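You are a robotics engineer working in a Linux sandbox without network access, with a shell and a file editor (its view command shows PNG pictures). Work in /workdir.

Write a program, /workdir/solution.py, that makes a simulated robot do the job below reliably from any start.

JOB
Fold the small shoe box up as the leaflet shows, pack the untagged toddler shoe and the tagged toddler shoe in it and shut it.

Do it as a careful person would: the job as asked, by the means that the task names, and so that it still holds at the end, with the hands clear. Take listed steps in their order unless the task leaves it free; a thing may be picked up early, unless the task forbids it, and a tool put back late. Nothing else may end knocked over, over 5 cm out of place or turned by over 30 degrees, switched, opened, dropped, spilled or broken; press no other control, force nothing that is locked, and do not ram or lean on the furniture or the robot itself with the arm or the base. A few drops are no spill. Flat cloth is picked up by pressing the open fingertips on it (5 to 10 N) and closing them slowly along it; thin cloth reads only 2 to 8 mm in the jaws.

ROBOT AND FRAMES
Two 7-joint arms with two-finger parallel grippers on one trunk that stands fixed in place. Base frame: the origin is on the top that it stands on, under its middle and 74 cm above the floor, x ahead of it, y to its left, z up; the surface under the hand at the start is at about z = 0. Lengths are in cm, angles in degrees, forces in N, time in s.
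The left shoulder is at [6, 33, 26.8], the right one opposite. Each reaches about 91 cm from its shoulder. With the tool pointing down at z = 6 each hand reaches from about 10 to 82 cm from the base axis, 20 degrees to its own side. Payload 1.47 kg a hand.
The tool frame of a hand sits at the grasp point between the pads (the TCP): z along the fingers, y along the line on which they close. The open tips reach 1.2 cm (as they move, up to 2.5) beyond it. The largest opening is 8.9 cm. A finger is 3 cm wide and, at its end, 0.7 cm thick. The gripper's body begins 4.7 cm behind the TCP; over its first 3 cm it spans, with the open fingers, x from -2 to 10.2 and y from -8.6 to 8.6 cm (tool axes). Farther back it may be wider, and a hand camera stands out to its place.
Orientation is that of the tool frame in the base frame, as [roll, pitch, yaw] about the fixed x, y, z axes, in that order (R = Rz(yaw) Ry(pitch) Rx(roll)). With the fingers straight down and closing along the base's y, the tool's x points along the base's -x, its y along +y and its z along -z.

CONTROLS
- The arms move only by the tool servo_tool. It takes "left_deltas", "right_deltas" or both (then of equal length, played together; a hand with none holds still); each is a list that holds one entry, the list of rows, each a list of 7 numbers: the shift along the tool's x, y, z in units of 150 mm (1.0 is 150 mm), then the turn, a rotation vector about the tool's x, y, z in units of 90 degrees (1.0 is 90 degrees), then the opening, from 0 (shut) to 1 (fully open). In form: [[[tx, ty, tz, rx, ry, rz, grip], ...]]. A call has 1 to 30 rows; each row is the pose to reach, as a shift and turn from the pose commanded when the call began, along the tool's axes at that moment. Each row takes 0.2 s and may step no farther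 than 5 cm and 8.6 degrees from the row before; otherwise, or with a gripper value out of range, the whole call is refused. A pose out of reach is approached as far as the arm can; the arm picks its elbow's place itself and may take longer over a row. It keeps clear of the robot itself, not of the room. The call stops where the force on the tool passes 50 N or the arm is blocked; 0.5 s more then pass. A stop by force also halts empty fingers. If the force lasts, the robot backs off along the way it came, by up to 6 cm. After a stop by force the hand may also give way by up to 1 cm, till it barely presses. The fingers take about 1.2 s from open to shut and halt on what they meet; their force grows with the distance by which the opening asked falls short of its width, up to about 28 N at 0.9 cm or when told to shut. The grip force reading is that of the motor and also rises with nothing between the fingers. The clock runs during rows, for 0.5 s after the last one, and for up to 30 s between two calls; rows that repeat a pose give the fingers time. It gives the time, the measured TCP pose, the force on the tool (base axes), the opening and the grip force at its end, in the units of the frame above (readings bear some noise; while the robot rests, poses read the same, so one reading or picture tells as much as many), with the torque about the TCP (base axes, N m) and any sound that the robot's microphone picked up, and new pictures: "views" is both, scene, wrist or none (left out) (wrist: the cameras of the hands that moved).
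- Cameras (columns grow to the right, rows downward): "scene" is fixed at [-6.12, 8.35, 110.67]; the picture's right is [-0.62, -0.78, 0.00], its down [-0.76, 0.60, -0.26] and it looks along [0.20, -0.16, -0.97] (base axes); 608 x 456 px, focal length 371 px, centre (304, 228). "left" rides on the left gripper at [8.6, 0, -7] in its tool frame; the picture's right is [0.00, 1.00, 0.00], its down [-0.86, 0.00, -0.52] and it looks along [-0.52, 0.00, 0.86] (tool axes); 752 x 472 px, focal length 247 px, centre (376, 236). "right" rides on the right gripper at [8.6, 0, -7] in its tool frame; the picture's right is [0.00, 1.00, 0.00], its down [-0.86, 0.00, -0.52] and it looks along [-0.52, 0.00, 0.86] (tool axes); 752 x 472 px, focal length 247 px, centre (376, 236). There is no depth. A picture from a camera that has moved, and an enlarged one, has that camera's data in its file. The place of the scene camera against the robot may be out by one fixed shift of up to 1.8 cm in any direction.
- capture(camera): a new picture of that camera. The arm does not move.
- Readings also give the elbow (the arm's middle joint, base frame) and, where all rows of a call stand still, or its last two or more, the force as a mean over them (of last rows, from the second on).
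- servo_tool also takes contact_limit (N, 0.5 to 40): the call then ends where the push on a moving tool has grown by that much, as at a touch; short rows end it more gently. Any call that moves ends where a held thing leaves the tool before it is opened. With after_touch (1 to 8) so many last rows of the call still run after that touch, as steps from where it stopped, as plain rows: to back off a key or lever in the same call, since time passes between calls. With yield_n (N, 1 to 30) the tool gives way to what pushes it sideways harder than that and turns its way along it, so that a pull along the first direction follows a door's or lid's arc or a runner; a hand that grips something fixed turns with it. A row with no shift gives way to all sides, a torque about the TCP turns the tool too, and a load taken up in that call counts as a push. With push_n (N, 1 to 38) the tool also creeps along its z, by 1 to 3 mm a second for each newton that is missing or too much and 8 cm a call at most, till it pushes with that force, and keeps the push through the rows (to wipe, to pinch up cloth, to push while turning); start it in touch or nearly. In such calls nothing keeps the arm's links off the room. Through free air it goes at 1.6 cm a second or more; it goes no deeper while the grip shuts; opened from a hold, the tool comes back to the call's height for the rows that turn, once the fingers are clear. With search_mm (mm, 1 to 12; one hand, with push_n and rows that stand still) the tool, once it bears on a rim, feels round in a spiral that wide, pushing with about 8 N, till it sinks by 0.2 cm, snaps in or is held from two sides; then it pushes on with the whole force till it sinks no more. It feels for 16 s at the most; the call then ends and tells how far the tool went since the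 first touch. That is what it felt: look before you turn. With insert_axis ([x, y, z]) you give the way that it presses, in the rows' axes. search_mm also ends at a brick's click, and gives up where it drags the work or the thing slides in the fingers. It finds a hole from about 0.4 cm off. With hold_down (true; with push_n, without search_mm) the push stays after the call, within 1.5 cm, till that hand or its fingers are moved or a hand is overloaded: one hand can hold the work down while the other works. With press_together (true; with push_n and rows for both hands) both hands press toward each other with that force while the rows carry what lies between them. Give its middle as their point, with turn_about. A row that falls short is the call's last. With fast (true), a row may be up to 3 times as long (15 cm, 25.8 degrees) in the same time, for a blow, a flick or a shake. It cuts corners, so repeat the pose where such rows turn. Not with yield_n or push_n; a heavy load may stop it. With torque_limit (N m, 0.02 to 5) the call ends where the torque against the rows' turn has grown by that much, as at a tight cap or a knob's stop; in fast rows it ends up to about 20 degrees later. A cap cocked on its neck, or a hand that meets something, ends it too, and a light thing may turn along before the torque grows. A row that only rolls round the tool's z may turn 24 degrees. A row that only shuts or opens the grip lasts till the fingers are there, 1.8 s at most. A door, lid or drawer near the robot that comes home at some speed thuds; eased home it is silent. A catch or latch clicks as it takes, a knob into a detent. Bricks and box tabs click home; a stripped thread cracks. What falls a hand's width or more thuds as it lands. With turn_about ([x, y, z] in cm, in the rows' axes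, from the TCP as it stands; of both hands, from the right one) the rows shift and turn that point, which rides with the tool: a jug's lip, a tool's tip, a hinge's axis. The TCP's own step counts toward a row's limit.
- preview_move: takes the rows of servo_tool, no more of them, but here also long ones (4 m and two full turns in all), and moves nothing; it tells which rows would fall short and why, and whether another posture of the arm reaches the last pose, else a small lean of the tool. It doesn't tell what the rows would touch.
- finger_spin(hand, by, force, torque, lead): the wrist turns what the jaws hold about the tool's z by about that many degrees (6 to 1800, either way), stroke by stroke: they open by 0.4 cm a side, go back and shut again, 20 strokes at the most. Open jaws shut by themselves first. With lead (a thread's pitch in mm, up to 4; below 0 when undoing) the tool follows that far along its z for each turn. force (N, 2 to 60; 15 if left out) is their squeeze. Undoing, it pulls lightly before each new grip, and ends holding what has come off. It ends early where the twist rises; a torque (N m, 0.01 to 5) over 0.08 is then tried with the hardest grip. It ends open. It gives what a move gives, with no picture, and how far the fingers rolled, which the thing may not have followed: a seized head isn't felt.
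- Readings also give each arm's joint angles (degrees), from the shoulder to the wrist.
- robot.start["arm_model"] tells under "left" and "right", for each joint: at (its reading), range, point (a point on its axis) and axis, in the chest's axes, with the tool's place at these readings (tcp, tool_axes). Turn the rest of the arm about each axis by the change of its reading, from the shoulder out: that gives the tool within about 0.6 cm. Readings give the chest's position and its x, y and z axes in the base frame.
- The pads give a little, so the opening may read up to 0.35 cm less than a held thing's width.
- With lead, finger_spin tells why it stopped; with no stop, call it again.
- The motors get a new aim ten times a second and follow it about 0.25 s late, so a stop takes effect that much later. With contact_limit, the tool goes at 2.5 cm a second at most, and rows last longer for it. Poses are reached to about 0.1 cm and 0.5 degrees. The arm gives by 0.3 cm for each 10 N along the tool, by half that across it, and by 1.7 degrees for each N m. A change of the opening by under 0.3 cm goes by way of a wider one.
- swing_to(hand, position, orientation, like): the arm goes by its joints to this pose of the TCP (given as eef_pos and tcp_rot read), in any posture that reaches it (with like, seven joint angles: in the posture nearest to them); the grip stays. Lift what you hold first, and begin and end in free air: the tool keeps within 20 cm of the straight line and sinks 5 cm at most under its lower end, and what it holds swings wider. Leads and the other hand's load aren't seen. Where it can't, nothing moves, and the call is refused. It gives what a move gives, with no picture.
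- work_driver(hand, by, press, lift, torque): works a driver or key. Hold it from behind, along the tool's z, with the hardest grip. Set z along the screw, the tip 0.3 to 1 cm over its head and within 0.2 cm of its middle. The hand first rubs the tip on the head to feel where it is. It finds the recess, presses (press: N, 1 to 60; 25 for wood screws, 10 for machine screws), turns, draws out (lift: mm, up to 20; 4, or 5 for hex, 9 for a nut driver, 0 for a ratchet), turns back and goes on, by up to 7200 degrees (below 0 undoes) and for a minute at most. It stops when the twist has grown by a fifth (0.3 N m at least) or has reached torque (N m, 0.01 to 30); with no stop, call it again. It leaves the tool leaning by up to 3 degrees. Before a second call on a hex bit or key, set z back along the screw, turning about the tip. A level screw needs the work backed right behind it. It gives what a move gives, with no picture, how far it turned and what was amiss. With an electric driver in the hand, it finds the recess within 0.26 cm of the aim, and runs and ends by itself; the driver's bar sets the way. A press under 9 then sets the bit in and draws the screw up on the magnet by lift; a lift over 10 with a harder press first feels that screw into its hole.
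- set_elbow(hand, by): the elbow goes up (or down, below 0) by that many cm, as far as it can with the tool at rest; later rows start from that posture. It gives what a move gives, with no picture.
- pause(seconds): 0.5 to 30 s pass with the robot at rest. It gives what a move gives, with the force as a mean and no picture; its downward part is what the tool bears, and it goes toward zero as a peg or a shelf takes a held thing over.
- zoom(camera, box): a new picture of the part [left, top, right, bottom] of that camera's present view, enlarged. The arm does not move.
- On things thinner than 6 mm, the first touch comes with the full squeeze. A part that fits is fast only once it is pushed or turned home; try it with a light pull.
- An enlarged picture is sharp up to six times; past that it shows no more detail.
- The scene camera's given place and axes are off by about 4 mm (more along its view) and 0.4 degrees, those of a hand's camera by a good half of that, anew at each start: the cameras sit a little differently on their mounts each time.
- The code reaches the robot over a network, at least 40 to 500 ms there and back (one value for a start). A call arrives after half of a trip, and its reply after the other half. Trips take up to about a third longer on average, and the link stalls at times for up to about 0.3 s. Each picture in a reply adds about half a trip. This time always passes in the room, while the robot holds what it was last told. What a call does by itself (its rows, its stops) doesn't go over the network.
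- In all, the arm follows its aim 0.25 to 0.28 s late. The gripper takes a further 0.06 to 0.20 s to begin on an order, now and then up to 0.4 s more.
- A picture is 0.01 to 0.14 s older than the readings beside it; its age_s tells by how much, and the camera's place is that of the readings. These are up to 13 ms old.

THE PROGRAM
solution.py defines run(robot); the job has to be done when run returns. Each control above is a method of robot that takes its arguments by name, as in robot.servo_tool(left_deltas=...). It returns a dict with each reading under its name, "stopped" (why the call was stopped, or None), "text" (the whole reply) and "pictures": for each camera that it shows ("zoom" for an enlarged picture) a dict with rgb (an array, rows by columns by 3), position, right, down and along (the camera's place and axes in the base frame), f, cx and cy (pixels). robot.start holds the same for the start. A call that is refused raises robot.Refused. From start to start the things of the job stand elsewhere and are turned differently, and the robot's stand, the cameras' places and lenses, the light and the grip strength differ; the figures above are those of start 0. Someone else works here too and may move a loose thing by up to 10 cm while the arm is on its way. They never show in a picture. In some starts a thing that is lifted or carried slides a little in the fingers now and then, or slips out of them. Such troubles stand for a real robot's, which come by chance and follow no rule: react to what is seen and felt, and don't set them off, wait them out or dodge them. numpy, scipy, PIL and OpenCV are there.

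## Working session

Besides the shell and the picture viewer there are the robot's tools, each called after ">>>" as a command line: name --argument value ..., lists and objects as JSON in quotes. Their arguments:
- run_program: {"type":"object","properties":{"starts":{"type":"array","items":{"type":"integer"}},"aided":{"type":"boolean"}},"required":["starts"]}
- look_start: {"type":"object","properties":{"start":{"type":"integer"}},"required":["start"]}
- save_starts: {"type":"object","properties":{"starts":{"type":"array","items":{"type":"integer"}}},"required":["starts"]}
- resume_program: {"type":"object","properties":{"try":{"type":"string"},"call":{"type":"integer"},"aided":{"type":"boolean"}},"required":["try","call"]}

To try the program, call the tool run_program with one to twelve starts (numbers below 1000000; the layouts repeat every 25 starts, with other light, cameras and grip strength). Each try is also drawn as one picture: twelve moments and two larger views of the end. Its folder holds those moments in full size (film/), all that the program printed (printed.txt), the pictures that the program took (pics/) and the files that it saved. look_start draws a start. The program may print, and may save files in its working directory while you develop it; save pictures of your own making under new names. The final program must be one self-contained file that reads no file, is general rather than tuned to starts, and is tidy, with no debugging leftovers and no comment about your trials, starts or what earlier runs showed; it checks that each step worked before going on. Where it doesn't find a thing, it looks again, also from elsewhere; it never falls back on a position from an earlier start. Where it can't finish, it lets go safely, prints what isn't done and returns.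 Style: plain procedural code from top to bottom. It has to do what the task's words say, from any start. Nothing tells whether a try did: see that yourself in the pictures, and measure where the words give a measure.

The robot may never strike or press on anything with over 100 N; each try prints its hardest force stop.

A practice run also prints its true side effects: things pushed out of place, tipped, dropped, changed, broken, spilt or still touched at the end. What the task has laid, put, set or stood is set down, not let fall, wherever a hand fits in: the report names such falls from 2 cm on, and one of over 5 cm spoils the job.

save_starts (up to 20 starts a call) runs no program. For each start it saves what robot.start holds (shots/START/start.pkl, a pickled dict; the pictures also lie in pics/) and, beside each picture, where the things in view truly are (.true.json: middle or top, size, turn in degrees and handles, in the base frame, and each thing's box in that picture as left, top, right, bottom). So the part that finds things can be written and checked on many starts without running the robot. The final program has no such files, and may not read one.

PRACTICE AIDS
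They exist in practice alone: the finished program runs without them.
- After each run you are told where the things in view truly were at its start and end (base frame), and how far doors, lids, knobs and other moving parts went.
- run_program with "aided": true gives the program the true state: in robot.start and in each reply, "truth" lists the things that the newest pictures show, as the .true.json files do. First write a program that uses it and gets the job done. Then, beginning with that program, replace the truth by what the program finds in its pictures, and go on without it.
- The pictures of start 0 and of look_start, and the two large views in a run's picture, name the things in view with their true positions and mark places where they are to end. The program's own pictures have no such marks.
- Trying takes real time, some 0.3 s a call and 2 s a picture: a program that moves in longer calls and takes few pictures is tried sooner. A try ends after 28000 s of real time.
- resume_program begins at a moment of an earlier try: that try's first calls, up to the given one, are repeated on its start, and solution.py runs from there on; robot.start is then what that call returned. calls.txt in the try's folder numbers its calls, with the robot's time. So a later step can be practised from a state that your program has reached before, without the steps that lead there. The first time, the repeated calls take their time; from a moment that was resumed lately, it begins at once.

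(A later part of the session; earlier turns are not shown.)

>>> run_program --starts '[10,1,8,12,7,9]' --aided true

```text
start 10: the program ran to its end; ended at 1014 s after 562 calls; force stops 0; side effects: toddler left is still touched; picture: runs/057_start10/film.png
truly, at the start (base frame, cm): small shoe box middle [17.3, 7.3, 0.1], turned -100.0 degrees; untagged toddler shoe middle [35.4, 30.7, 2.6], turned 63.0 degrees; small shoe box inside top [17.7, 7.3, 0.2], turned -100.0 degrees; tagged toddler shoe middle [19.4, -31.1, 2.6], turned 52.0 degrees; small shoe box tuck flap middle [43.0, 2.8, 0.1], turned to -0.0 degrees (shut 90.0, open 0.0); small shoe box right lid wing middle [33.1, -5.3, 0.1], turned to 0.0 degrees (shut 90.0, open 0.0); small shoe box lid middle [34.7, 4.3, 0.1], turned to -0.0 degrees (shut 90.0, open 0.0); box leaflet middle [48.7, -33.7, 13.3], turned -96.0 degrees; small shoe box right back ear middle [24.1, -4.4, 0.1], turned to 0.0 degrees (shut 90.0, open 0.0); small shoe box left lid wing middle [36.5, 13.7, 0.1], turned to 0.0 degrees (shut 90.0, open 0.0); packed blue carton middle [54.7, 41.5, 11.0], turned -92.0 degrees; small shoe box back wall middle [26.1, 5.8, 0.1], turned to -0.0 degrees (shut 90.0, open 0.0); small shoe box left back ear middle [27.7, 16.0, 0.1], turned to 0.0 degrees (shut 90.0, open 0.0); packed blue carton middle [54.5, 42.0, 3.7], turned -87.0 degrees; small shoe box left inner wall middle [20.5, 25.2, 0.1], turned to 0.0 degrees (shut 90.0, open 0.0); small shoe box right outer wall middle [15.3, -3.8, 0.1], turned to -0.0 degrees (shut 90.0, open 0.0)
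truly, at the end (base frame, cm): small shoe box middle [32.6, 13.9, 0.1], turned -98.0 degrees; untagged toddler shoe middle [36.2, 50.9, 14.5], turned 56.0 degrees; small shoe box inside top [33.0, 13.9, 0.2], turned -98.0 degrees; tagged toddler shoe middle [26.3, -45.0, 2.6], turned -31.0 degrees; packed blue carton middle [54.7, 41.5, 11.0], turned -92.0 degrees; packed blue carton middle [54.5, 42.0, 3.7], turned -87.0 degrees; small shoe box left lid wing middle [38.6, 20.4, 12.5], turned to 89.0 degrees (shut 90.0, open 0.0); small shoe box tuck flap middle [38.8, 13.1, 19.3], turned to 60.8 degrees (shut 90.0, open 0.0); small shoe box right lid wing middle [36.6, 6.2, 12.5], turned to 94.3 degrees (shut 90.0, open 0.0); small shoe box left wall top middle [33.7, 21.7, 6.5], turned to 89.0 degrees (shut 90.0, open 0.0); small shoe box left outer wall middle [33.7, 22.0, 3.3], turned to 89.6 degrees (shut 90.0, open 0.0); small shoe box left back ear middle [37.1, 21.2, 3.4], turned to 89.5 degrees (shut 90.0, open 0.0); small shoe box right wall top middle [31.5, 6.1, 6.5], turned to 86.4 degrees (shut 90.0, open 0.0); small shoe box lid middle [39.9, 12.9, 12.0], turned to -5.0 degrees (shut 90.0, open 0.0); small shoe box right outer wall middle [31.5, 5.9, 3.3], turned to 89.6 degrees (shut 90.0, open 0.0); small shoe box right inner wall middle [31.5, 6.4, 3.4], turned to 93.0 degrees (shut 90.0, open 0.0)
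truly, parts that move: small shoe box tuck flap turns from 90 (shut) to 0 (open) degrees: -0 at the start, -0 to 131.9 on the way, 60.8 at the end; small shoe box right lid wing turns from 90 (shut) to 0 (open) degrees: 0 at the start, 0 to 164.8 on the way, 94.3 at the end; small shoe box lid turns from 90 (shut) to 0 (open) degrees: -0 at the start, -15.9 to 0.6 on the way, -5 at the end; small shoe box right back ear turns from 90 (shut) to 0 (open) degrees: 0 at the start, 0 to 161.1 on the way, 89.5 at the end; small shoe box left lid wing turns from 90 (shut) to 0 (open) degrees: 0 at the start, -0.1 to 166.1 on the way, 89 at the end; small shoe box back wall turns from 90 (shut) to 0 (open) degrees: -0 at the start, -0.1 to 84.5 on the way, 84.1 at the end; small shoe box left back ear turns from 90 (shut) to 0 (open) degrees: 0 at the start, 0 to 161.1 on the way, 89.5 at the end; small shoe box left inner wall turns from 90 (shut) to 0 (open) degrees: 0 at the start, -0.1 to 98.2 on the way, 91.4 at the end
)[0][..., 2].max(1) / 50 if S['load'] == h else 0)
                                                                     ~~~~~~~^^^^^^
  File "solution.py", line 390, in forward
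    p, Q = A(*m['point'][k]), rot(m['axis'][k], q[..., k] - m['at'][k])
                              ~~~^^^^^^^^^^^^^^^^^^^^^^^^^^^^^^^^^^^^^^
  File "solution.py", line 68, in rot
    return Rot.from_rotvec(np.radians(deg)[..., None] * unit(axis)).as_matrix()
           ~~~~~~~~~~~~~~~^^^^^^^^^^^^^^^^^^^^^^^^^^^^^^^^^^^^^^^^^
  File "scipy/spatial/transform/_rotation.pyx", line 1280, in scipy.spatial.transform._rotation.Rotation.from_rotvec
ValueError: Expected `rot_vec` to have shape (3,) or (N, 3), got (1, 27, 3)

calls 562 pics 84 drags 6 cpu 55 ['544:the right hand was held up: ou']

start 1: the program ran to its end; ended at 1262 s after 731 calls; force stops 3, the hardest at 59 N; side effects: toddler left is still touched; picture: runs/057_start1/film.png
truly, at the start (base frame, cm): small shoe box middle [24.3, 4.8, 0.1], turned 169.0 degrees; untagged toddler shoe middle [24.7, 33.3, 2.6], turned 138.0 degrees; small shoe box inside top [24.3, 4.4, 0.2], turned 169.0 degrees; tagged toddler shoe middle [25.0, -42.8, 2.6], turned -26.0 degrees; box leaflet middle [48.7, -28.1, 13.3], turned -102.0 degrees; small shoe box left lid wing middle [30.5, -14.5, 0.1], turned to 0.0 degrees (shut 90.0, open 0.0); small shoe box left back ear middle [32.9, -5.7, 0.1], turned to 0.0 degrees (shut 90.0, open 0.0); small shoe box left inner wall middle [42.1, 1.5, 0.1], turned to 0.0 degrees (shut 90.0, open 0.0); small shoe box left wall top middle [38.8, 2.1, 0.1], turned to 0.0 degrees (shut 90.0, open 0.0); small shoe box left outer wall middle [35.4, 2.7, 0.1], turned to -0.0 degrees (shut 90.0, open 0.0); small shoe box lid middle [21.0, -12.5, 0.1], turned to -0.0 degrees (shut 90.0, open 0.0); small shoe box back wall middle [22.7, -3.9, 0.1], turned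 to -0.0 degrees (shut 90.0, open 0.0); small shoe box left front ear middle [36.2, 11.5, 0.1], turned to -0.0 degrees (shut 90.0, open 0.0); small shoe box tuck flap middle [19.5, -20.9, 0.1], turned to -0.0 degrees (shut 90.0, open 0.0); small shoe box front wall middle [26.0, 13.5, 0.1], turned to 0.0 degrees (shut 90.0, open 0.0); packed blue carton middle [54.7, 41.5, 11.0], turned -92.0 degrees
truly, at the end (base frame, cm): small shoe box middle [30.9, 7.1, 0.1], turned 62.0 degrees; untagged toddler shoe middle [24.7, 49.0, 14.6], turned 88.0 degrees; small shoe box inside top [30.5, 7.3, 0.2], turned 62.0 degrees; tagged toddler shoe middle [26.6, -45.1, 2.6], turned -36.0 degrees; packed blue carton middle [54.7, 41.5, 11.0], turned -92.0 degrees; packed blue carton middle [54.5, 42.0, 3.7], turned -87.0 degrees; small shoe box right lid wing middle [29.3, 16.0, 12.6], turned to 93.9 degrees (shut 90.0, open 0.0); box leaflet middle [48.8, -30.0, 13.3], turned -101.0 degrees; small shoe box right back ear middle [31.5, 15.6, 3.4], turned to 89.6 degrees (shut 90.0, open 0.0); small shoe box left lid wing middle [22.6, 3.4, 12.6], turned to 92.6 degrees (shut 90.0, open 0.0); small shoe box tuck flap middle [24.4, 10.6, 19.3], turned to 59.5 degrees (shut 90.0, open 0.0); small shoe box right wall top middle [34.6, 14.0, 6.5], turned to 85.2 degrees (shut 90.0, open 0.0); small shoe box left wall top middle [27.1, 0.1, 6.5], turned to 88.2 degrees (shut 90.0, open 0.0); small shoe box right outer wall middle [34.7, 14.2, 3.3], turned to 89.6 degrees (shut 90.0, open 0.0); small shoe box right inner wall middle [34.5, 13.8, 3.4], turned to 94.1 degrees (shut 90.0, open 0.0); small shoe box lid middle [24.0, 10.8, 11.9], turned to -10.0 degrees (shut 90.0, open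 0.0)
truly, parts that move: small shoe box left lid wing turns from 90 (shut) to 0 (open) degrees: 0 at the start, -0.1 to 166.3 on the way, 92.6 at the end; small shoe box left back ear turns from 90 (shut) to 0 (open) degrees: 0 at the start, 0 to 161.5 on the way, 89.5 at the end; small shoe box left inner wall turns from 90 (shut) to 0 (open) degrees: 0 at the start, -0.1 to 156.4 on the way, 91.2 at the end; small shoe box left wall top turns from 90 (shut) to 0 (open) degrees: 0 at the start, -2.5 to 89.2 on the way, 88.2 at the end; small shoe box left outer wall turns from 90 (shut) to 0 (open) degrees: -0 at the start, -0.2 to 90.4 on the way, 89.6 at the end; small shoe box lid turns from 90 (shut) to 0 (open) degrees: -0 at the start, -22.2 to 0.5 on the way, -10 at the end; small shoe box back wall turns from 90 (shut) to 0 (open) degrees: -0 at the start, -0.2 to 91.8 on the way, 84.3 at the end; small shoe box left front ear turns from 90 (shut) to 0 (open) degrees: -0 at the start, -27.5 to 168.1 on the way, 89.5 at the end
)[0][..., 2].max(1) / 50 if S['load'] == h else 0)
                                                                     ~~~~~~~^^^^^^
  File "solution.py", line 390, in forward
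    p, Q = A(*m['point'][k]), rot(m['axis'][k], q[..., k] - m['at'][k])
                              ~~~^^^^^^^^^^^^^^^^^^^^^^^^^^^^^^^^^^^^^^
  File "solution.py", line 68, in rot
    return Rot.from_rotvec(np.radians(deg)[..., None] * unit(axis)).as_matrix()
           ~~~~~~~~~~~~~~~^^^^^^^^^^^^^^^^^^^^^^^^^^^^^^^^^^^^^^^^^
  File "scipy/spatial/transform/_rotation.pyx", line 1280, in scipy.spatial.transform._rotation.Rotation.from_rotvec
ValueError: Expected `rot_vec` to have shape (3,) or (N, 3), got (1, 27, 3)

calls 731 pics 110 drags 6 cpu 70 ['88:the left hand was held up: sto', '198:the left hand was held up: sto', '485:the left hand was held up: sto']

start 8: the program ran to its end; ended at 1067 s after 562 calls; force stops 0; side effects: toddler left is still touched; picture: runs/057_start8/film.png
truly, at the start (base frame, cm): small shoe box middle [11.3, -14.2, 0.1], turned -88.0 degrees; untagged toddler shoe middle [18.3, 14.1, 2.6], turned -162.0 degrees; tagged toddler shoe middle [21.2, -37.6, 2.6], turned -67.0 degrees; small shoe box tuck flap middle [37.4, -13.1, 0.1], turned to -0.0 degrees (shut 90.0, open 0.0); small shoe box left lid wing middle [28.7, -3.8, 0.1], turned to 0.0 degrees (shut 90.0, open 0.0); small shoe box lid middle [29.0, -13.5, 0.1], turned to -0.0 degrees (shut 90.0, open 0.0); small shoe box right lid wing middle [29.5, -23.1, 0.1], turned to 0.0 degrees (shut 90.0, open 0.0); small shoe box back wall middle [20.2, -13.9, 0.1], turned to -0.0 degrees (shut 90.0, open 0.0); heel light middle [15.5, -94.0, 0.9], turned -95.0 degrees; cell lid middle [22.5, -94.0, 0.5], turned -90.0 degrees; shank middle [5.5, -99.0, 0.5], turned -98.0 degrees; small shoe box right back ear middle [20.5, -24.2, 0.1], turned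 to 0.0 degrees (shut 90.0, open 0.0); box leaflet middle [48.3, -44.4, 13.3], turned -86.0 degrees; cell rest middle [29.0, -94.0, 0.8], turned -90.0 degrees; packed blue carton middle [54.7, 31.5, 11.0], turned -92.0 degrees; small shoe box left outer wall middle [10.8, -3.0, 0.1], turned to -0.0 degrees (shut 90.0, open 0.0)
truly, at the end (base frame, cm): small shoe box middle [33.6, 7.9, 0.1], turned 120.0 degrees; untagged toddler shoe middle [32.5, 37.0, 14.5], turned -179.0 degrees; small shoe box inside top [33.2, 7.7, 0.2], turned 120.0 degrees; tagged toddler shoe middle [21.4, -51.1, 2.6], turned -69.0 degrees; small shoe box tuck flap middle [27.9, 4.6, 19.3], turned to 60.9 degrees (shut 90.0, open 0.0); packed blue carton middle [54.7, 31.6, 11.0], turned -92.0 degrees; small shoe box left lid wing middle [32.6, -0.8, 12.5], turned to 96.0 degrees (shut 90.0, open 0.0); packed blue carton middle [54.5, 32.0, 3.7], turned -87.0 degrees; small shoe box right wall top middle [29.6, 14.7, 6.5], turned to 85.7 degrees (shut 90.0, open 0.0); small shoe box lid middle [27.1, 4.0, 11.9], turned to -6.0 degrees (shut 90.0, open 0.0); small shoe box right inner wall middle [29.7, 14.4, 3.4], turned to 93.6 degrees (shut 90.0, open 0.0); small shoe box right lid wing middle [25.5, 11.3, 12.5], turned to 94.9 degrees (shut 90.0, open 0.0); small shoe box front wall middle [38.5, 10.7, 3.3], turned to 90.0 degrees (shut 90.0, open 0.0); small shoe box left wall top middle [37.5, 1.1, 6.5], turned to 86.5 degrees (shut 90.0, open 0.0); small shoe box back wall middle [28.4, 4.8, 3.3], turned to 84.0 degrees (shut 90.0, open 0.0); small shoe box left inner wall middle [37.4, 1.3, 3.4], turned to 92.8 degrees (shut 90.0, open 0.0)
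truly, parts that move: small shoe box tuck flap turns from 90 (shut) to 0 (open) degrees: -0 at the start, -0 to 132 on the way, 60.9 at the end; small shoe box left lid wing turns from 90 (shut) to 0 (open) degrees: 0 at the start, -0.1 to 167 on the way, 96 at the end; small shoe box lid turns from 90 (shut) to 0 (open) degrees: -0 at the start, -16.8 to 0.5 on the way, -6 at the end; small shoe box right lid wing turns from 90 (shut) to 0 (open) degrees: 0 at the start, 0 to 165.5 on the way, 94.9 at the end; small shoe box back wall turns from 90 (shut) to 0 (open) degrees: -0 at the start, -0.3 to 87.7 on the way, 84 at the end; small shoe box right back ear turns from 90 (shut) to 0 (open) degrees: 0 at the start, 0 to 163.5 on the way, 89.5 at the end; small shoe box left outer wall turns from 90 (shut) to 0 (open) degrees: -0 at the start, -0.2 to 90.4 on the way, 89.6 at the end; small shoe box left back ear turns from 90 (shut) to 0 (open) degrees: 0 at the start, 0 to 159.5 on the way, 89.5 at the end
)[0][..., 2].max(1) / 50 if S['load'] == h else 0)
                                                                     ~~~~~~~^^^^^^
  File "solution.py", line 390, in forward
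    p, Q = A(*m['point'][k]), rot(m['axis'][k], q[..., k] - m['at'][k])
                              ~~~^^^^^^^^^^^^^^^^^^^^^^^^^^^^^^^^^^^^^^
  File "solution.py", line 68, in rot
    return Rot.from_rotvec(np.radians(deg)[..., None] * unit(axis)).as_matrix()
           ~~~~~~~~~~~~~~~^^^^^^^^^^^^^^^^^^^^^^^^^^^^^^^^^^^^^^^^^
  File "scipy/spatial/transform/_rotation.pyx", line 1280, in scipy.spatial.transform._rotation.Rotation.from_rotvec
ValueError: Expected `rot_vec` to have shape (3,) or (N, 3), got (1, 27, 3)

calls 562 pics 84 drags 6 cpu 56 []

start 12: the program ran to its end; ended at 867 s after 502 calls; force stops 1, the hardest at 59 N; side effects: none; picture: runs/057_start12/film.png
truly, at the start (base frame, cm): small shoe box middle [17.4, -12.6, 0.1], turned -71.0 degrees; untagged toddler shoe middle [17.5, 17.1, 2.6], turned -76.0 degrees; small shoe box inside top [17.8, -12.5, 0.2], turned -71.0 degrees; tagged toddler shoe middle [21.6, -37.0, 2.6], turned 128.0 degrees; small shoe box tuck flap middle [42.1, -4.2, 0.1], turned to -0.0 degrees (shut 90.0, open 0.0); small shoe box lid middle [34.1, -6.9, 0.1], turned to -0.0 degrees (shut 90.0, open 0.0); small shoe box right lid wing middle [37.4, -16.0, 0.1], turned to 0.0 degrees (shut 90.0, open 0.0); small shoe box left lid wing middle [31.1, 2.3, 0.1], turned to 0.0 degrees (shut 90.0, open 0.0); small shoe box back wall middle [25.8, -9.8, 0.1], turned to -0.0 degrees (shut 90.0, open 0.0); small shoe box right back ear middle [29.0, -19.6, 0.1], turned to 0.0 degrees (shut 90.0, open 0.0); small shoe box left back ear middle [22.3, 0.0, 0.1], turned to 0.0 degrees (shut 90.0, open 0.0); small shoe box right outer wall middle [21.0, -23.3, 0.1], turned to -0.0 degrees (shut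 90.0, open 0.0); small shoe box right wall top middle [22.2, -26.6, 0.1], turned to 0.0 degrees (shut 90.0, open 0.0); heel light middle [15.5, -94.0, 0.9], turned -95.0 degrees; small shoe box left outer wall middle [13.7, -2.0, 0.1], turned to -0.0 degrees (shut 90.0, open 0.0); small shoe box right inner wall middle [23.3, -29.8, 0.1], turned to 0.0 degrees (shut 90.0, open 0.0)
truly, at the end (base frame, cm): small shoe box middle [39.7, 7.5, 3.4], turned 123.0 degrees; untagged toddler shoe middle [33.6, 35.0, 2.6], turned -88.0 degrees; small shoe box inside top [39.3, 7.3, 3.2], turned 123.0 degrees; tagged toddler shoe middle [25.6, -44.3, 2.6], turned 134.0 degrees; packed blue carton middle [54.7, 31.5, 11.0], turned -92.0 degrees; small shoe box right inner wall middle [29.5, 14.8, 10.1], turned to 47.3 degrees (shut 90.0, open 0.0); small shoe box right front ear middle [36.5, 14.8, 8.5], turned to 90.6 degrees (shut 90.0, open 0.0); small shoe box right wall top middle [30.6, 16.5, 7.5], turned to 10.8 degrees (shut 90.0, open 0.0); small shoe box front wall middle [42.6, 9.4, 9.5], turned to 77.0 degrees (shut 90.0, open 0.0); small shoe box right outer wall middle [33.0, 15.4, 5.3], turned to 48.8 degrees (shut 90.0, open 0.0); small shoe box left front ear middle [44.9, 1.7, 8.5], turned to 91.9 degrees (shut 90.0, open 0.0); small shoe box right back ear middle [29.0, 9.9, 2.6], turned to 93.3 degrees (shut 90.0, open 0.0); small shoe box right lid wing middle [21.6, 4.7, 2.5], turned to 87.4 degrees (shut 90.0, open 0.0); small shoe box left back ear middle [37.3, -3.1, 2.6], turned to 92.8 degrees (shut 90.0, open 0.0); small shoe box tuck flap middle [19.7, -5.2, 2.6], turned to 59.2 degrees (shut 90.0, open 0.0); small shoe box left lid wing middle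 [29.3, -7.4, 2.5], turned to 94.7 degrees (shut 90.0, open 0.0)
truly, parts that move: small shoe box tuck flap turns from 90 (shut) to 0 (open) degrees: -0 at the start, -0 to 129 on the way, 59.2 at the end; small shoe box lid turns from 90 (shut) to 0 (open) degrees: -0 at the start, -7.9 to 0.3 on the way, -0.1 at the end; small shoe box right lid wing turns from 90 (shut) to 0 (open) degrees: 0 at the start, 0 to 165.8 on the way, 87.4 at the end; small shoe box left lid wing turns from 90 (shut) to 0 (open) degrees: 0 at the start, -0.1 to 164.6 on the way, 94.7 at the end; small shoe box back wall turns from 90 (shut) to 0 (open) degrees: -0 at the start, -0.4 to 79 on the way, 34.8 at the end; small shoe box right back ear turns from 90 (shut) to 0 (open) degrees: 0 at the start, 0 to 162.4 on the way, 93.3 at the end; small shoe box left back ear turns from 90 (shut) to 0 (open) degrees: 0 at the start, 0 to 161.6 on the way, 92.8 at the end; small shoe box right outer wall turns from 90 (shut) to 0 (open) degrees: -0 at the start, -0.1 to 98.8 on the way, 48.8 at the end
Not done: the job stopped while folding the crease ('outer', 1) (the box cannot be made out).
calls 502 pics 92 drags 5 cpu 60 ['39:the shoe has been moved', '52:the shoe has been moved', '63:the shoe has been moved', '80:the shoe has been moved', '476:the left hand was held up: sto']

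start 7: the program ran to its end; ended at 1025 s after 598 calls; force stops 0; side effects: toddler left is still touched; picture: runs/057_start7/film.png
truly, at the start (base frame, cm): small shoe box middle [18.7, 16.9, 0.1], turned -67.0 degrees; untagged toddler shoe middle [20.6, 39.8, 2.6], turned 66.0 degrees; small shoe box inside top [19.0, 17.0, 0.2], turned -67.0 degrees; tagged toddler shoe middle [18.9, -24.9, 2.6], turned -107.0 degrees; small shoe box right lid wing middle [38.8, 14.9, 0.1], turned to 0.0 degrees (shut 90.0, open 0.0); small shoe box right back ear middle [30.7, 10.7, 0.1], turned to 0.0 degrees (shut 90.0, open 0.0); small shoe box right inner wall middle [25.7, 0.2, 0.1], turned to 0.0 degrees (shut 90.0, open 0.0); box leaflet middle [52.4, -23.9, 13.3], turned -88.0 degrees; small shoe box right wall top middle [24.4, 3.3, 0.1], turned to 0.0 degrees (shut 90.0, open 0.0); small shoe box lid middle [35.0, 23.7, 0.1], turned to -0.0 degrees (shut 90.0, open 0.0); small shoe box right outer wall middle [23.0, 6.4, 0.1], turned to -0.0 degrees (shut 90.0, open 0.0); small shoe box tuck flap middle [42.7, 27.0, 0.1], turned to -0.0 degrees (shut 90.0, open 0.0); small shoe box back wall middle [26.9, 20.3, 0.1], turned to -0.0 degrees (shut 90.0, open 0.0); small shoe box right front ear middle [14.6, 3.9, 0.1], turned to -0.0 degrees (shut 90.0, open 0.0); small shoe box left lid wing middle [31.3, 32.7, 0.1], turned to 0.0 degrees (shut 90.0, open 0.0); small shoe box left back ear middle [22.7, 29.8, 0.1], turned to 0.0 degrees (shut 90.0, open 0.0)
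truly, at the end (base frame, cm): untagged toddler shoe middle [20.9, 56.9, 14.5], turned 63.0 degrees; tagged toddler shoe middle [27.6, -26.5, 2.6], turned -125.0 degrees; packed blue carton middle [54.7, 51.5, 11.0], turned -92.0 degrees; small shoe box right lid wing middle [47.0, 11.6, 12.5], turned to 95.5 degrees (shut 90.0, open 0.0); small shoe box tuck flap middle [48.2, 18.7, 19.3], turned to 60.1 degrees (shut 90.0, open 0.0); small shoe box left inner wall middle [41.8, 26.2, 3.4], turned to 92.6 degrees (shut 90.0, open 0.0); small shoe box left lid wing middle [46.9, 25.6, 12.5], turned to 96.6 degrees (shut 90.0, open 0.0); small shoe box right outer wall middle [41.9, 10.5, 3.3], turned to 89.6 degrees (shut 90.0, open 0.0); box leaflet middle [52.4, -23.9, 13.3], turned -88.0 degrees; small shoe box front wall middle [36.1, 18.6, 3.3], turned to 89.7 degrees (shut 90.0, open 0.0); small shoe box lid middle [49.3, 18.7, 12.0], turned to -5.3 degrees (shut 90.0, open 0.0)
truly, parts that move: small shoe box right lid wing turns from 90 (shut) to 0 (open) degrees: 0 at the start, 0 to 167.1 on the way, 95.5 at the end; small shoe box right back ear turns from 90 (shut) to 0 (open) degrees: 0 at the start, 0 to 163.9 on the way, 89.5 at the end; small shoe box right inner wall turns from 90 (shut) to 0 (open) degrees: 0 at the start, -0.1 to 156.4 on the way, 93.8 at the end; small shoe box right wall top turns from 90 (shut) to 0 (open) degrees: 0 at the start, -2.4 to 88.1 on the way, 85.6 at the end; small shoe box lid turns from 90 (shut) to 0 (open) degrees: -0 at the start, -15.8 to 0.3 on the way, -5.3 at the end; small shoe box right outer wall turns from 90 (shut) to 0 (open) degrees: -0 at the start, -0.1 to 90.4 on the way, 89.6 at the end;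 small shoe box tuck flap turns from 90 (shut) to 0 (open) degrees: -0 at the start, -0 to 131.1 on the way, 60.1 at the end; small shoe box back wall turns from 90 (shut) to 0 (open) degrees: -0 at the start, -0.1 to 86.9 on the way, 84 at the end
)[0][..., 2].max(1) / 50 if S['load'] == h else 0)
                                                                     ~~~~~~~^^^^^^
  File "solution.py", line 390, in forward
    p, Q = A(*m['point'][k]), rot(m['axis'][k], q[..., k] - m['at'][k])
                              ~~~^^^^^^^^^^^^^^^^^^^^^^^^^^^^^^^^^^^^^^
  File "solution.py", line 68, in rot
    return Rot.from_rotvec(np.radians(deg)[..., None] * unit(axis)).as_matrix()
           ~~~~~~~~~~~~~~~^^^^^^^^^^^^^^^^^^^^^^^^^^^^^^^^^^^^^^^^^
  File "scipy/spatial/transform/_rotation.pyx", line 1280, in scipy.spatial.transform._rotation.Rotation.from_rotvec
ValueError: Expected `rot_vec` to have shape (3,) or (N, 3), got (1, 27, 3)

calls 598 pics 98 drags 9 cpu 58 []

start 9: the program ran to its end; ended at 1143 s after 598 calls; force stops 0; side effects: toddler left is still touched; picture: runs/057_start9/film.png
truly, at the start (base frame, cm): small shoe box middle [12.6, 12.9, 0.1], turned -89.0 degrees; untagged toddler shoe middle [26.2, 28.0, 2.6], turned 92.0 degrees; small shoe box inside top [13.0, 12.9, 0.2], turned -89.0 degrees; tagged toddler shoe middle [28.1, -21.2, 2.6], turned -153.0 degrees; packed blue carton middle [54.7, 51.5, 11.0], turned -92.0 degrees; small shoe box tuck flap middle [38.7, 13.4, 0.1], turned to -0.0 degrees (shut 90.0, open 0.0); small shoe box right lid wing middle [30.5, 3.6, 0.1], turned to 0.0 degrees (shut 90.0, open 0.0); box leaflet middle [48.2, -26.3, 13.3], turned -99.0 degrees; small shoe box lid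 middle [30.3, 13.3, 0.1], turned to 0.0 degrees (shut 90.0, open 0.0); packed blue carton middle [54.5, 52.0, 3.7], turned -87.0 degrees; small shoe box right back ear middle [21.5, 2.7, 0.1], turned to 0.0 degrees (shut 90.0, open 0.0); small shoe box back wall middle [21.5, 13.1, 0.1], turned to -0.0 degrees (shut 90.0, open 0.0); small shoe box left lid wing middle [30.2, 22.9, 0.1], turned to 0.0 degrees (shut 90.0, open 0.0); small shoe box right wall top middle [12.8, -1.8, 0.1], turned to 0.0 degrees (shut 90.0, open 0.0); small shoe box right outer wall middle [12.8, 1.6, 0.1], turned to -0.0 degrees (shut 90.0, open 0.0); small shoe box right inner wall middle [12.9, -5.2, 0.1], turned to 0.0 degrees (shut 90.0, open 0.0)
truly, at the end (base frame, cm): small shoe box middle [28.7, 12.2, 0.1], turned 63.0 degrees; untagged toddler shoe middle [28.2, 56.8, 14.5], turned 104.0 degrees; small shoe box inside top [28.3, 12.4, 0.2], turned 63.0 degrees; tagged toddler shoe middle [28.1, -21.2, 2.6], turned -153.0 degrees; packed blue carton middle [54.7, 51.5, 11.0], turned -92.0 degrees; packed blue carton middle [54.5, 52.0, 3.7], turned -87.0 degrees; box leaflet middle [48.2, -26.3, 13.3], turned -99.0 degrees; small shoe box right lid wing middle [27.2, 21.0, 12.6], turned to 91.6 degrees (shut 90.0, open 0.0); small shoe box right back ear middle [29.1, 20.8, 3.4], turned to 89.5 degrees (shut 90.0, open 0.0); small shoe box right wall top middle [32.2, 19.2, 6.5], turned to 91.1 degrees (shut 90.0, open 0.0); small shoe box left lid wing middle [20.7, 8.2, 12.6], turned to 92.0 degrees (shut 90.0, open 0.0); small shoe box right outer wall middle [32.3, 19.4, 3.3], turned to 89.6 degrees (shut 90.0, open 0.0); small shoe box right inner wall middle [32.1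, 19.0, 3.3], turned to 88.3 degrees (shut 90.0, open 0.0); small shoe box left wall top middle [25.1, 5.2, 6.5], turned to 86.7 degrees (shut 90.0, open 0.0); small shoe box tuck flap middle [22.5, 15.3, 19.4], turned to 58.2 degrees (shut 90.0, open 0.0); small shoe box lid middle [21.8, 15.6, 11.9], turned to -8.2 degrees (shut 90.0, open 0.0)
truly, parts that move: small shoe box tuck flap turns from 90 (shut) to 0 (open) degrees: -0 at the start, -0 to 126.9 on the way, 58.2 at the end; small shoe box right lid wing turns from 90 (shut) to 0 (open) degrees: 0 at the start, 0 to 171.6 on the way, 91.6 at the end; small shoe box lid turns from 90 (shut) to 0 (open) degrees: 0 at the start, -19.5 to 0.3 on the way, -8.2 at the end; small shoe box right back ear turns from 90 (shut) to 0 (open) degrees: 0 at the start, 0 to 164.4 on the way, 89.5 at the end; small shoe box back wall turns from 90 (shut) to 0 (open) degrees: -0 at the start, -0.3 to 91.9 on the way, 84.4 at the end; small shoe box left lid wing turns from 90 (shut) to 0 (open) degrees: 0 at the start, -0.1 to 165.6 on the way, 92 at the end; small shoe box right wall top turns from 90 (shut) to 0 (open) degrees: 0 at the start, 0 to 93.5 on the way, 91.1 at the end; small shoe box right outer wall turns from 90 (shut) to 0 (open) degrees: -0 at the start, -0.1 to 90.4 on the way, 89.6 at the end
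)[0][..., 2].max(1) / 50 if S['load'] == h else 0)
                                                                     ~~~~~~~^^^^^^
  File "solution.py", line 390, in forward
    p, Q = A(*m['point'][k]), rot(m['axis'][k], q[..., k] - m['at'][k])
                              ~~~^^^^^^^^^^^^^^^^^^^^^^^^^^^^^^^^^^^^^^
  File "solution.py", line 68, in rot
    return Rot.from_rotvec(np.radians(deg)[..., None] * unit(axis)).as_matrix()
           ~~~~~~~~~~~~~~~^^^^^^^^^^^^^^^^^^^^^^^^^^^^^^^^^^^^^^^^^
  File "scipy/spatial/transform/_rotation.pyx", line 1280, in scipy.spatial.transform._rotation.Rotation.from_rotvec
ValueError: Expected `rot_vec` to have shape (3,) or (N, 3), got (1, 27, 3)

calls 598 pics 98 drags 10 cpu 64 []
```

```bash
cd /workdir; ls runs/057_start1; cat runs/057_start10/log.txt | cut -c1-170
```

```text
S0014.pkl
S0028.pkl
S0044.pkl
S0116.pkl
S0156.pkl
S0181.pkl
S0231.pkl
S0269.pkl
S0297.pkl
S0338.pkl
S0367.pkl
S0418.pkl
S0449.pkl
S0615.pkl
S0643.pkl
S0668.pkl
S0719.pkl
calls.txt
film
film.png
fixed.npz
log.jsonl
log.txt
pics
printed.txt
solution.py
14 t18 look 17.1,7.5,-100.0 err(-0.2,0.2,-0.1) r920 w29 d0.06
14 t18 survey wall 58.0 34.8,30.7,330.4 r0 err(-0.6,-0.0,-2.6) | 19.1,-30.9,326.4 r0 err(-0.3,0.2,4.4) [3.9, 5.2] [ 0.1  0.1  0.3 -0.1  0.  -0.   0.2 -0.1  0.4 -0.1  0.2 
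14 t18 == moving a shoe aside
20 t30 shoes 35.6,30.6,332.5 r0 err(0.2,-0.1,-0.5) | 19.1,-30.9,326.4 r0 err(-0.3,0.2,4.4)
30 t48 shoes 36.4,50.5,328.9 r0 err(0.1,-0.2,-1.1) | 19.1,-30.9,326.4 r0 err(-0.3,0.2,4.4)
30 t48 == moving a shoe aside
36 t56 shoes 36.4,50.5,328.9 r0 err(0.1,-0.2,-1.1) | 19.2,-30.9,322.9 r0 err(-0.2,0.2,0.9)
42 t71   stop servo_tool ['right'] stopped in row 4 (right hand): the force on the tool changed by as much as was asked; the commanded pose now l
46 t76 shoes 36.4,50.5,328.9 r0 err(0.1,-0.2,-1.1) | 26.4,-44.7,240.0 r0 err(0.1,0.3,1.0)
46 t76 == folding the crease front
46 t76 drag l 0.0,17.0,2.6 -> 26.9,8.7,-83.2
52 t88   hover l 0.3,0.1,-0.0 err(0.2,0.3,-0.1) r180 w7 d0.06
58 t99 look 24.9,9.1,-90.5 err(0.1,0.3,0.0) r295 w16 d0.09
59 t101 arranged m1.5 [('r', 30), ('l', 0)] cpu3
62 t104   hover l -0.3,-0.1,0.0 err(-0.2,0.2,0.1) r207 w11 d0.05
71 t119   hover r 0.3,0.1,-0.1 err(-0.0,0.2,-0.1) r156 w7 d0.06
85 t151 look 25.1,8.9,-90.5 err(-0.1,0.1,0.2) r347 w23 d0.06 front=84/84
85 t151 == folding the crease ('front ear', 1)
85 t151 drag r -4.0,-5.7,5.7 -> 26.9,9.7,19.0
92 t166   hover r -0.1,0.0,-0.0 err(-0.1,0.1,-0.0) r163 w6 d0.07
101 t183 look 27.1,10.0,18.9 err(-0.0,0.2,-0.0) r394 w43 d0.06
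104 t189 arranged m2.8 [('l', 0), ('r', 0)] cpu3
110 t196   hover r 0.0,-0.2,-0.1 err(-0.0,0.0,-0.1) r128 w10 d0.11
118 t208   hover l -0.1,-0.1,0.2 err(-0.0,-0.1,-0.1) r58 w8 d0.12
127 t226 look 27.0,9.8,19.2 err(0.0,0.0,0.1) r295 w12 d0.06 fe+=92/92
127 t226 == folding the crease ('front ear', -1)
130 t231 arranged m2.5 [('r', 0), ('l', 0)] cpu0
134 t237   hover l -0.2,-0.0,-0.1 err(-0.2,-0.0,0.0) r131 w10 d0.11
141 t246   hover r 0.2,0.1,0.1 err(-0.0,0.1,0.0) r53 w3 d0.22
150 t265 look 27.0,9.9,19.2 err(-0.0,0.1,0.0) r297 w10 d0.05 fe-=90/90
150 t265 == folding the crease ('back ear', 1)
150 t265 arranged m2.2 [('l', 0), ('r', 0)] cpu0
155 t273   hover r -0.0,0.1,-0.1 err(-0.0,0.1,-0.1) r163 w7 d0.06
164 t284   hover l 0.0,0.1,-0.0 err(-0.1,0.1,-0.1) r165 w2 d0.06
177 t312 look 27.0,10.1,19.2 err(-0.1,0.2,-0.2) r343 w10 d0.04 be+=93/92
177 t312 == folding the crease ('back ear', -1)
178 t315 arranged m0.8 [('r', 30), ('l', 0)] cpu0
181 t318   hover l 0.0,-0.0,0.0 err(-0.1,0.1,-0.2) r188 w3 d0.06
190 t333   hover r 0.1,-0.1,0.0 err(-0.1,0.2,0.0) r158 w9 d0.07
203 t362 look 27.2,10.0,19.1 err(-0.0,0.2,0.0) r354 w5 d0.04 be-=90/92
203 t362 == folding the crease tuck
203 t362 drag l 0.0,-5.7,5.7 -> 15.9,12.4,-73.2
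210 t379   hover l 0.0,-0.0,-0.1 err(-0.0,0.1,-0.1) r134 w1 d0.08
219 t397 look 16.0,12.5,-73.2 err(-0.0,0.1,-0.1) r301 w8 d0.05
220 t399 arranged m0.7 [('l', 0), ('r', 30)] cpu6
225 t407   hover r 0.1,-0.0,0.3 err(0.0,0.1,0.1) r110 w7 d0.08
234 t418   hover l -0.1,0.2,-0.3 err(-0.0,0.1,0.0) r143 w5 d0.09
247 t448 look 16.0,12.7,-73.2 err(-0.0,0.2,-0.0) r219 w10 d0.07 tuck=75/75
247 t448 == folding the crease ('wing', 1)
251 t457 arranged m2.2 [('r', 0), ('l', 30)] cpu0
256 t462   hover l 0.0,-0.1,-0.0 err(0.0,0.1,-0.0) r144 w12 d0.07
264 t473   hover r 0.1,0.1,-0.1 err(0.1,0.1,-0.1) r140 w2 d0.08
277 t502 look 16.1,12.6,-73.2 err(0.1,0.1,0.0) r293 w13 d0.05 w+=96/95
277 t502 == folding the crease ('wing', -1)
280 t508 arranged m1.1 [('l', 30), ('r', 0)] cpu0
284 t512   hover r -0.1,0.0,0.0 err(-0.0,0.1,0.1) r162 w19 d0.06
292 t522   hover l 0.3,0.1,0.6 err(0.0,0.1,0.1) r125 w21 d0.08
306 t553 look 16.4,12.6,-73.0 err(0.0,0.1,-0.0) r307 w34 d0.05 w+=93/90 w-=95/96
306 t553 == folding the crease ('inner', 1)
306 t553 drag l 4.0,-5.7,5.7 -> 33.2,16.9,-109.5
313 t565   hover l -0.0,-0.1,0.2 err(-0.0,-0.0,0.1) r153 w6 d0.07
321 t578 look 33.2,16.9,-109.7 err(0.0,0.0,-0.1) r254 w7 d0.06
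322 t581 arranged m2.2 [('r', 0), ('l', 30)] cpu2
326 t586   hover l -0.1,0.0,-0.1 err(-0.1,0.0,-0.2) r133 w6 d0.08
334 t596   hover r 0.1,0.0,0.1 err(-0.0,0.1,0.1) r50 w2 d0.23
348 t630 look 33.4,17.0,-109.9 err(-0.1,-0.0,-0.1) r243 w5 d0.05 i+=92/89
348 t630 == folding the crease ('outer', 1)
349 t632 arranged m2.3 [('r', 0), ('l', 0)] cpu0
353 t637   hover l -0.1,0.1,-0.0 err(-0.1,0.0,-0.1) r138 w4 d0.08
360 t647   hover r -0.0,0.0,0.2 err(-0.1,-0.1,0.0) r128 w7 d0.07
373 t670 look 33.4,17.1,-109.8 err(-0.0,-0.0,-0.2) r353 w17 d0.05 o+=39/39 i+=45/45
373 t670 == folding the crease ('outer', 1)
374 t673 arranged m1.3 [('r', 30), ('l', 0)] cpu0
380 t680   hover r -0.0,0.1,0.0 err(-0.1,0.1,-0.1) r170 w2 d0.07
389 t694   hover l 0.1,-0.0,0.0 err(0.1,0.1,-0.4) r121 w3 d0.07
404 t721   hover r -0.3,0.0,0.8 err(0.5,-0.0,-1.0) r30 w22 d0.27
413 t744   heard click, click
419 t751 look 33.9,14.8,-115.2 err(0.1,0.1,-0.2) r244 w10 d0.06 back=91/84 lid=-18/-4 tuck=68/60 w+=93/94 o+=89/90 t+=71/88 i+=90/92 be-=82/82
419 t751 == folding the crease ('inner', -1)
419 t751 drag l -4.0,-5.7,5.7 -> 32.7,14.6,-112.9
426 t767   hover l -0.1,0.2,-0.3 err(0.0,0.3,-0.2) r78 w1 d0.11
434 t779 look 32.4,14.4,-113.2 err(-0.2,0.0,-0.3) r148 w7 d0.06 front=90/89 back=85/84 lid=-6/-4 tuck=63/60
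437 t784 arranged m2.2 [('l', 0), ('r', 30)] cpu3
443 t793   hover r 0.0,0.0,0.2 err(-0.1,0.0,-0.2) r88 w0 d0.07
454 t809   hover l 0.1,0.3,-0.1 err(0.1,0.2,-0.4) r52 w2 d0.21
468 t842 look 32.5,14.6,-113.4 err(-0.1,0.1,-0.7) r185 w4 d0.07 be-=89/90 t-=0/81 i-=92/11
468 t842 == folding the crease ('outer', -1)
471 t850 arranged m2.2 [('l', 30), ('r', 30)] cpu1
477 t859   hover r -0.0,-0.0,0.3 err(-0.1,0.1,-0.3) r80 w1 d0.07
486 t875   hover l -0.1,-0.4,-0.3 err(-0.1,-0.2,-0.3) r79 w14 d0.10
499 t897 look 32.4,14.6,-113.2 err(-0.1,0.1,-0.1) r217 w6 d0.06 t+=76/88 o-=43/40 t-=0/33 i-=41/10
499 t897 == folding the crease ('outer', -1)
499 t897 drag r -4.0,-5.7,5.7 -> 32.6,13.8,-98.1
508 t915   hover r -0.0,0.1,-0.0 err(-0.1,0.2,-0.2) r113 w1 d0.08
516 t927 look 32.4,13.6,-98.6 err(-0.2,0.1,-0.7) r275 w20 d0.07 back=80/84 lid=2/-4
517 t932 arranged m0.4 [('l', 0), ('r', 0)] cpu6
521 t936   hover r 0.1,-0.1,0.7 err(-0.1,0.0,0.4) r73 w2 d0.11
532 t952   hover l -0.0,0.3,-0.4 err(-0.1,0.0,-0.0) r53 w0 d0.18
538 t973   heard click, click
544 t982 AGAIN the right hand was held up: out of reach make_fold>roll_wall>unpress>lift>go
548 t986 look 32.6,14.0,-98.1 err(0.0,0.1,-0.2) r181 w2 d0.07 back=88/84 lid=-14/-5 fe+=86/90 w-=91/89 o-=89/90 t-=90/89 i-=90/91
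548 t986 == packing the untagged shoe
551 t994 arranged m2.2 [('l', 30)] cpu0
557 t1004 shoes 36.3,50.7,328.7 r0 err(-0.0,-0.0,-1.3) | 26.4,-44.7,240.0 r0 err(0.1,0.3,1.0)
562 t1014 END
```

```bash
cd /workdir; for n in 1 12; do echo "#### $n"; grep -n -B4 -A3 "AGAIN" runs/057_start$n/log.txt | cut -d- -f2- | cut -c1-190; done; tail -12 runs/057_start12/log.txt | cut -c1-200
```

```text
#### 1
72 t124 arranged m2.2 [('l', 0), ('r', -30)] cpu0
75 t126   hover r -0.0,-0.0,0.1 err(-0.1,-0.2,0.0) r198 w14 d0.05
81 t133   hover l 0.1,0.0,-0.1 err(-0.0,-0.1,-0.1) r160 w4 d0.06
88 t153   stop servo_tool ['left_'] stopped in row 5 (left hand): the force on the tool passed its limit at 57 N (the readings are from after the 
20:88 t153 AGAIN the left hand was held up: stopped in row 5 (left hand): the force on the tool passed its limit at 57 N (the readings are from after the stop); the co make_fold>fold_over>go
92 t157 look 23.7,3.2,170.7 err(-0.1,-0.0,0.0) r355 w24 d0.07 front=11/12
92 t157 arranged m1.0 [('l', 0), ('r', -30)] cpu0
97 t162   hover r -0.1,-0.0,0.0 err(-0.1,-0.1,0.1) r192 w19 d0.05
-
181 t310 arranged m2.2 [('l', 30), ('r', 30)] cpu0
184 t314   hover r -0.0,-0.0,-0.0 err(-0.1,-0.1,0.0) r164 w14 d0.06
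191 t323   hover l 0.0,0.1,0.0 err(-0.1,-0.0,-0.1) r158 w2 d0.07
198 t341   stop servo_tool ['left_'] stopped in row 6 (left hand): the force on the tool passed its limit at 51 N (the readings are from after the 
44:198 t341 AGAIN the left hand was held up: stopped in row 6 (left hand): the force on the tool passed its limit at 51 N (the readings are from after the stop); the co make_fold>fold_over>g
202 t345 look 27.1,3.1,61.6 err(-0.0,-0.0,-0.1) r334 w20 d0.05 be+=25/26
202 t345 arranged m2.2 [('l', 30), ('r', 30)] cpu0
205 t348   hover r 0.0,-0.0,-0.0 err(-0.0,-0.1,-0.1) r157 w17 d0.06
-
458 t792   hover l 0.2,0.1,0.2 err(0.0,-0.0,0.2) r130 w2 d0.08
465 t802   hover r -0.2,-0.2,-0.1 err(-0.2,-0.3,-0.3) r109 w6 d0.08
481 t830   hover l 0.0,0.5,0.4 err(-0.2,0.3,-0.3) r37 w2 d0.26
485 t843   stop servo_tool ['left_'] stopped in row 7 (left hand): the force on the tool passed its limit at 59 N (the readings are from after the 
95:485 t843 AGAIN the left hand was held up: stopped in row 7 (left hand): the force on the tool passed its limit at 59 N (the readings are from after the stop); the co make_fold>roll_wall>g
489 t847   view_of 27.3,6.8 32 r103 w198 d0.16
493 t853   view_of 27.3,6.8 35 r62 w166 d0.26
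497 t860   view_of 27.3,6.8 38 r107 w241 d0.15
#### 12
30 t51 shoes 33.5,34.9,182.2 r0 err(-0.1,-0.1,0.2) | 21.4,-36.9,45.8 r0 err(-0.2,0.1,7.8)
30 t51 == moving a shoe aside
34 t57   view_of 21.4,-36.9 24 r920 w31 d0.04
39 t63 shoes 33.5,34.9,182.2 r0 err(-0.1,-0.1,0.2) | 21.6,-37.2,39.9 r0 err(-0.0,-0.2,1.9)
10:39 t63 AGAIN the shoe has been moved move_aside>take
41 t63 look 17.3,-12.8,-71.1 err(-0.1,-0.2,0.0) r227 w7 d0.07
41 t63   view_of 21.6,-37.2 24 r227 w7 d0.07
43 t65 shoes 33.5,34.9,182.2 r0 err(-0.1,-0.1,0.2) | 21.6,-37.1,39.5 r0 err(-0.0,-0.1,1.5)
49 t73   view_of 21.6,-37.1 24 r227 w7 d0.07
52 t76 shoes 33.5,34.9,182.2 r0 err(-0.1,-0.1,0.2) | 21.1,-36.5,53.5 r0 err(-0.5,0.5,15.5)
16:52 t76 AGAIN the shoe has been moved move_aside>take
54 t76 look 17.3,-12.8,-71.1 err(-0.1,-0.2,0.0) r331 w13 d0.06
54 t76   view_of 21.1,-36.5 24 r331 w13 d0.06
56 t78 shoes 33.5,34.9,182.2 r0 err(-0.1,-0.1,0.2) | 21.3,-36.2,55.6 r0 err(-0.3,0.8,17.6)
63 t89 shoes 33.5,34.9,182.2 r0 err(-0.1,-0.1,0.2) | 20.7,-38.4,42.4 r0 err(-0.9,-1.4,4.4)
21:63 t89 AGAIN the shoe has been moved move_aside>take
65 t89 look 17.3,-12.9,-71.0 err(-0.1,-0.3,0.1) r196 w9 d0.09
65 t89   view_of 20.7,-38.4 24 r196 w9 d0.09
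70 t96 shoes 33.5,34.9,182.2 r0 err(-0.1,-0.1,0.2) | 21.3,-36.5,49.8 r0 err(-0.3,0.5,11.8)
73 t100 REFUSED swing_to it found no way there; nothing moved
77 t105   view_of 21.3,-36.5 24 r196 w9 d0.09
80 t108 shoes 33.5,34.9,182.2 r0 err(-0.1,-0.1,0.2) | 21.4,-37.0,41.1 r0 err(-0.2,-0.0,3.1)
28:80 t108 AGAIN the shoe has been moved move_aside>take
82 t108 look 17.3,-12.7,-71.1 err(-0.1,-0.1,0.1) r419 w17 d0.05
82 t108   view_of 21.4,-37.0 24 r419 w17 d0.05
84 t109 shoes 33.5,34.9,182.2 r0 err(-0.1,-0.1,0.2) | 21.5,-36.9,42.9 r0 err(-0.1,0.1,4.9)
-
451 t771   hover l 0.1,0.0,-0.1 err(0.1,0.0,-0.2) r163 w3 d0.07
458 t781   hover r -0.0,-0.1,-0.3 err(-0.0,-0.1,0.1) r131 w4 d0.07
472 t807   hover l 0.1,0.4,3.3 err(-0.1,0.1,0.6) r63 w9 d0.19
476 t820   stop servo_tool ['left_'] stopped in row 7 (left hand): the force on the tool passed its limit at 59 N (the readings are from after the 
106:476 t820 AGAIN the left hand was held up: stopped in row 7 (left hand): the force on the tool passed its limit at 59 N (the readings are from after the stop); the co make_fold>roll_wall>
480 t824   view_of 37.9,3.7 32 r173 w232 d0.09
486 t834   view_of 37.9,3.7 35 r43 w157 d0.32
490 t842   view_of 37.9,3.7 38 r111 w193 d0.15
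445 t763 arranged m2.1 [('l', 0), ('r', 0)] cpu5
451 t771   hover l 0.1,0.0,-0.1 err(0.1,0.0,-0.2) r163 w3 d0.07
458 t781   hover r -0.0,-0.1,-0.3 err(-0.0,-0.1,0.1) r131 w4 d0.07
472 t807   hover l 0.1,0.4,3.3 err(-0.1,0.1,0.6) r63 w9 d0.19
476 t820   stop servo_tool ['left_'] stopped in row 7 (left hand): the force on the tool passed its limit at 59 N (the readings are from after the 
476 t820 AGAIN the left hand was held up: stopped in row 7 (left hand): the force on the tool passed its limit at 59 N (the readings are from after the stop); the co make_fold>roll_wall>go
480 t824   view_of 37.9,3.7 32 r173 w232 d0.09
486 t834   view_of 37.9,3.7 35 r43 w157 d0.32
490 t842   view_of 37.9,3.7 38 r111 w193 d0.15
494 t851   view_of 28.0,8.0 41 r202 w272 d0.14
498 t860   view_of 28.0,8.0 44 r282 w174 d0.17
502 t867 END
```

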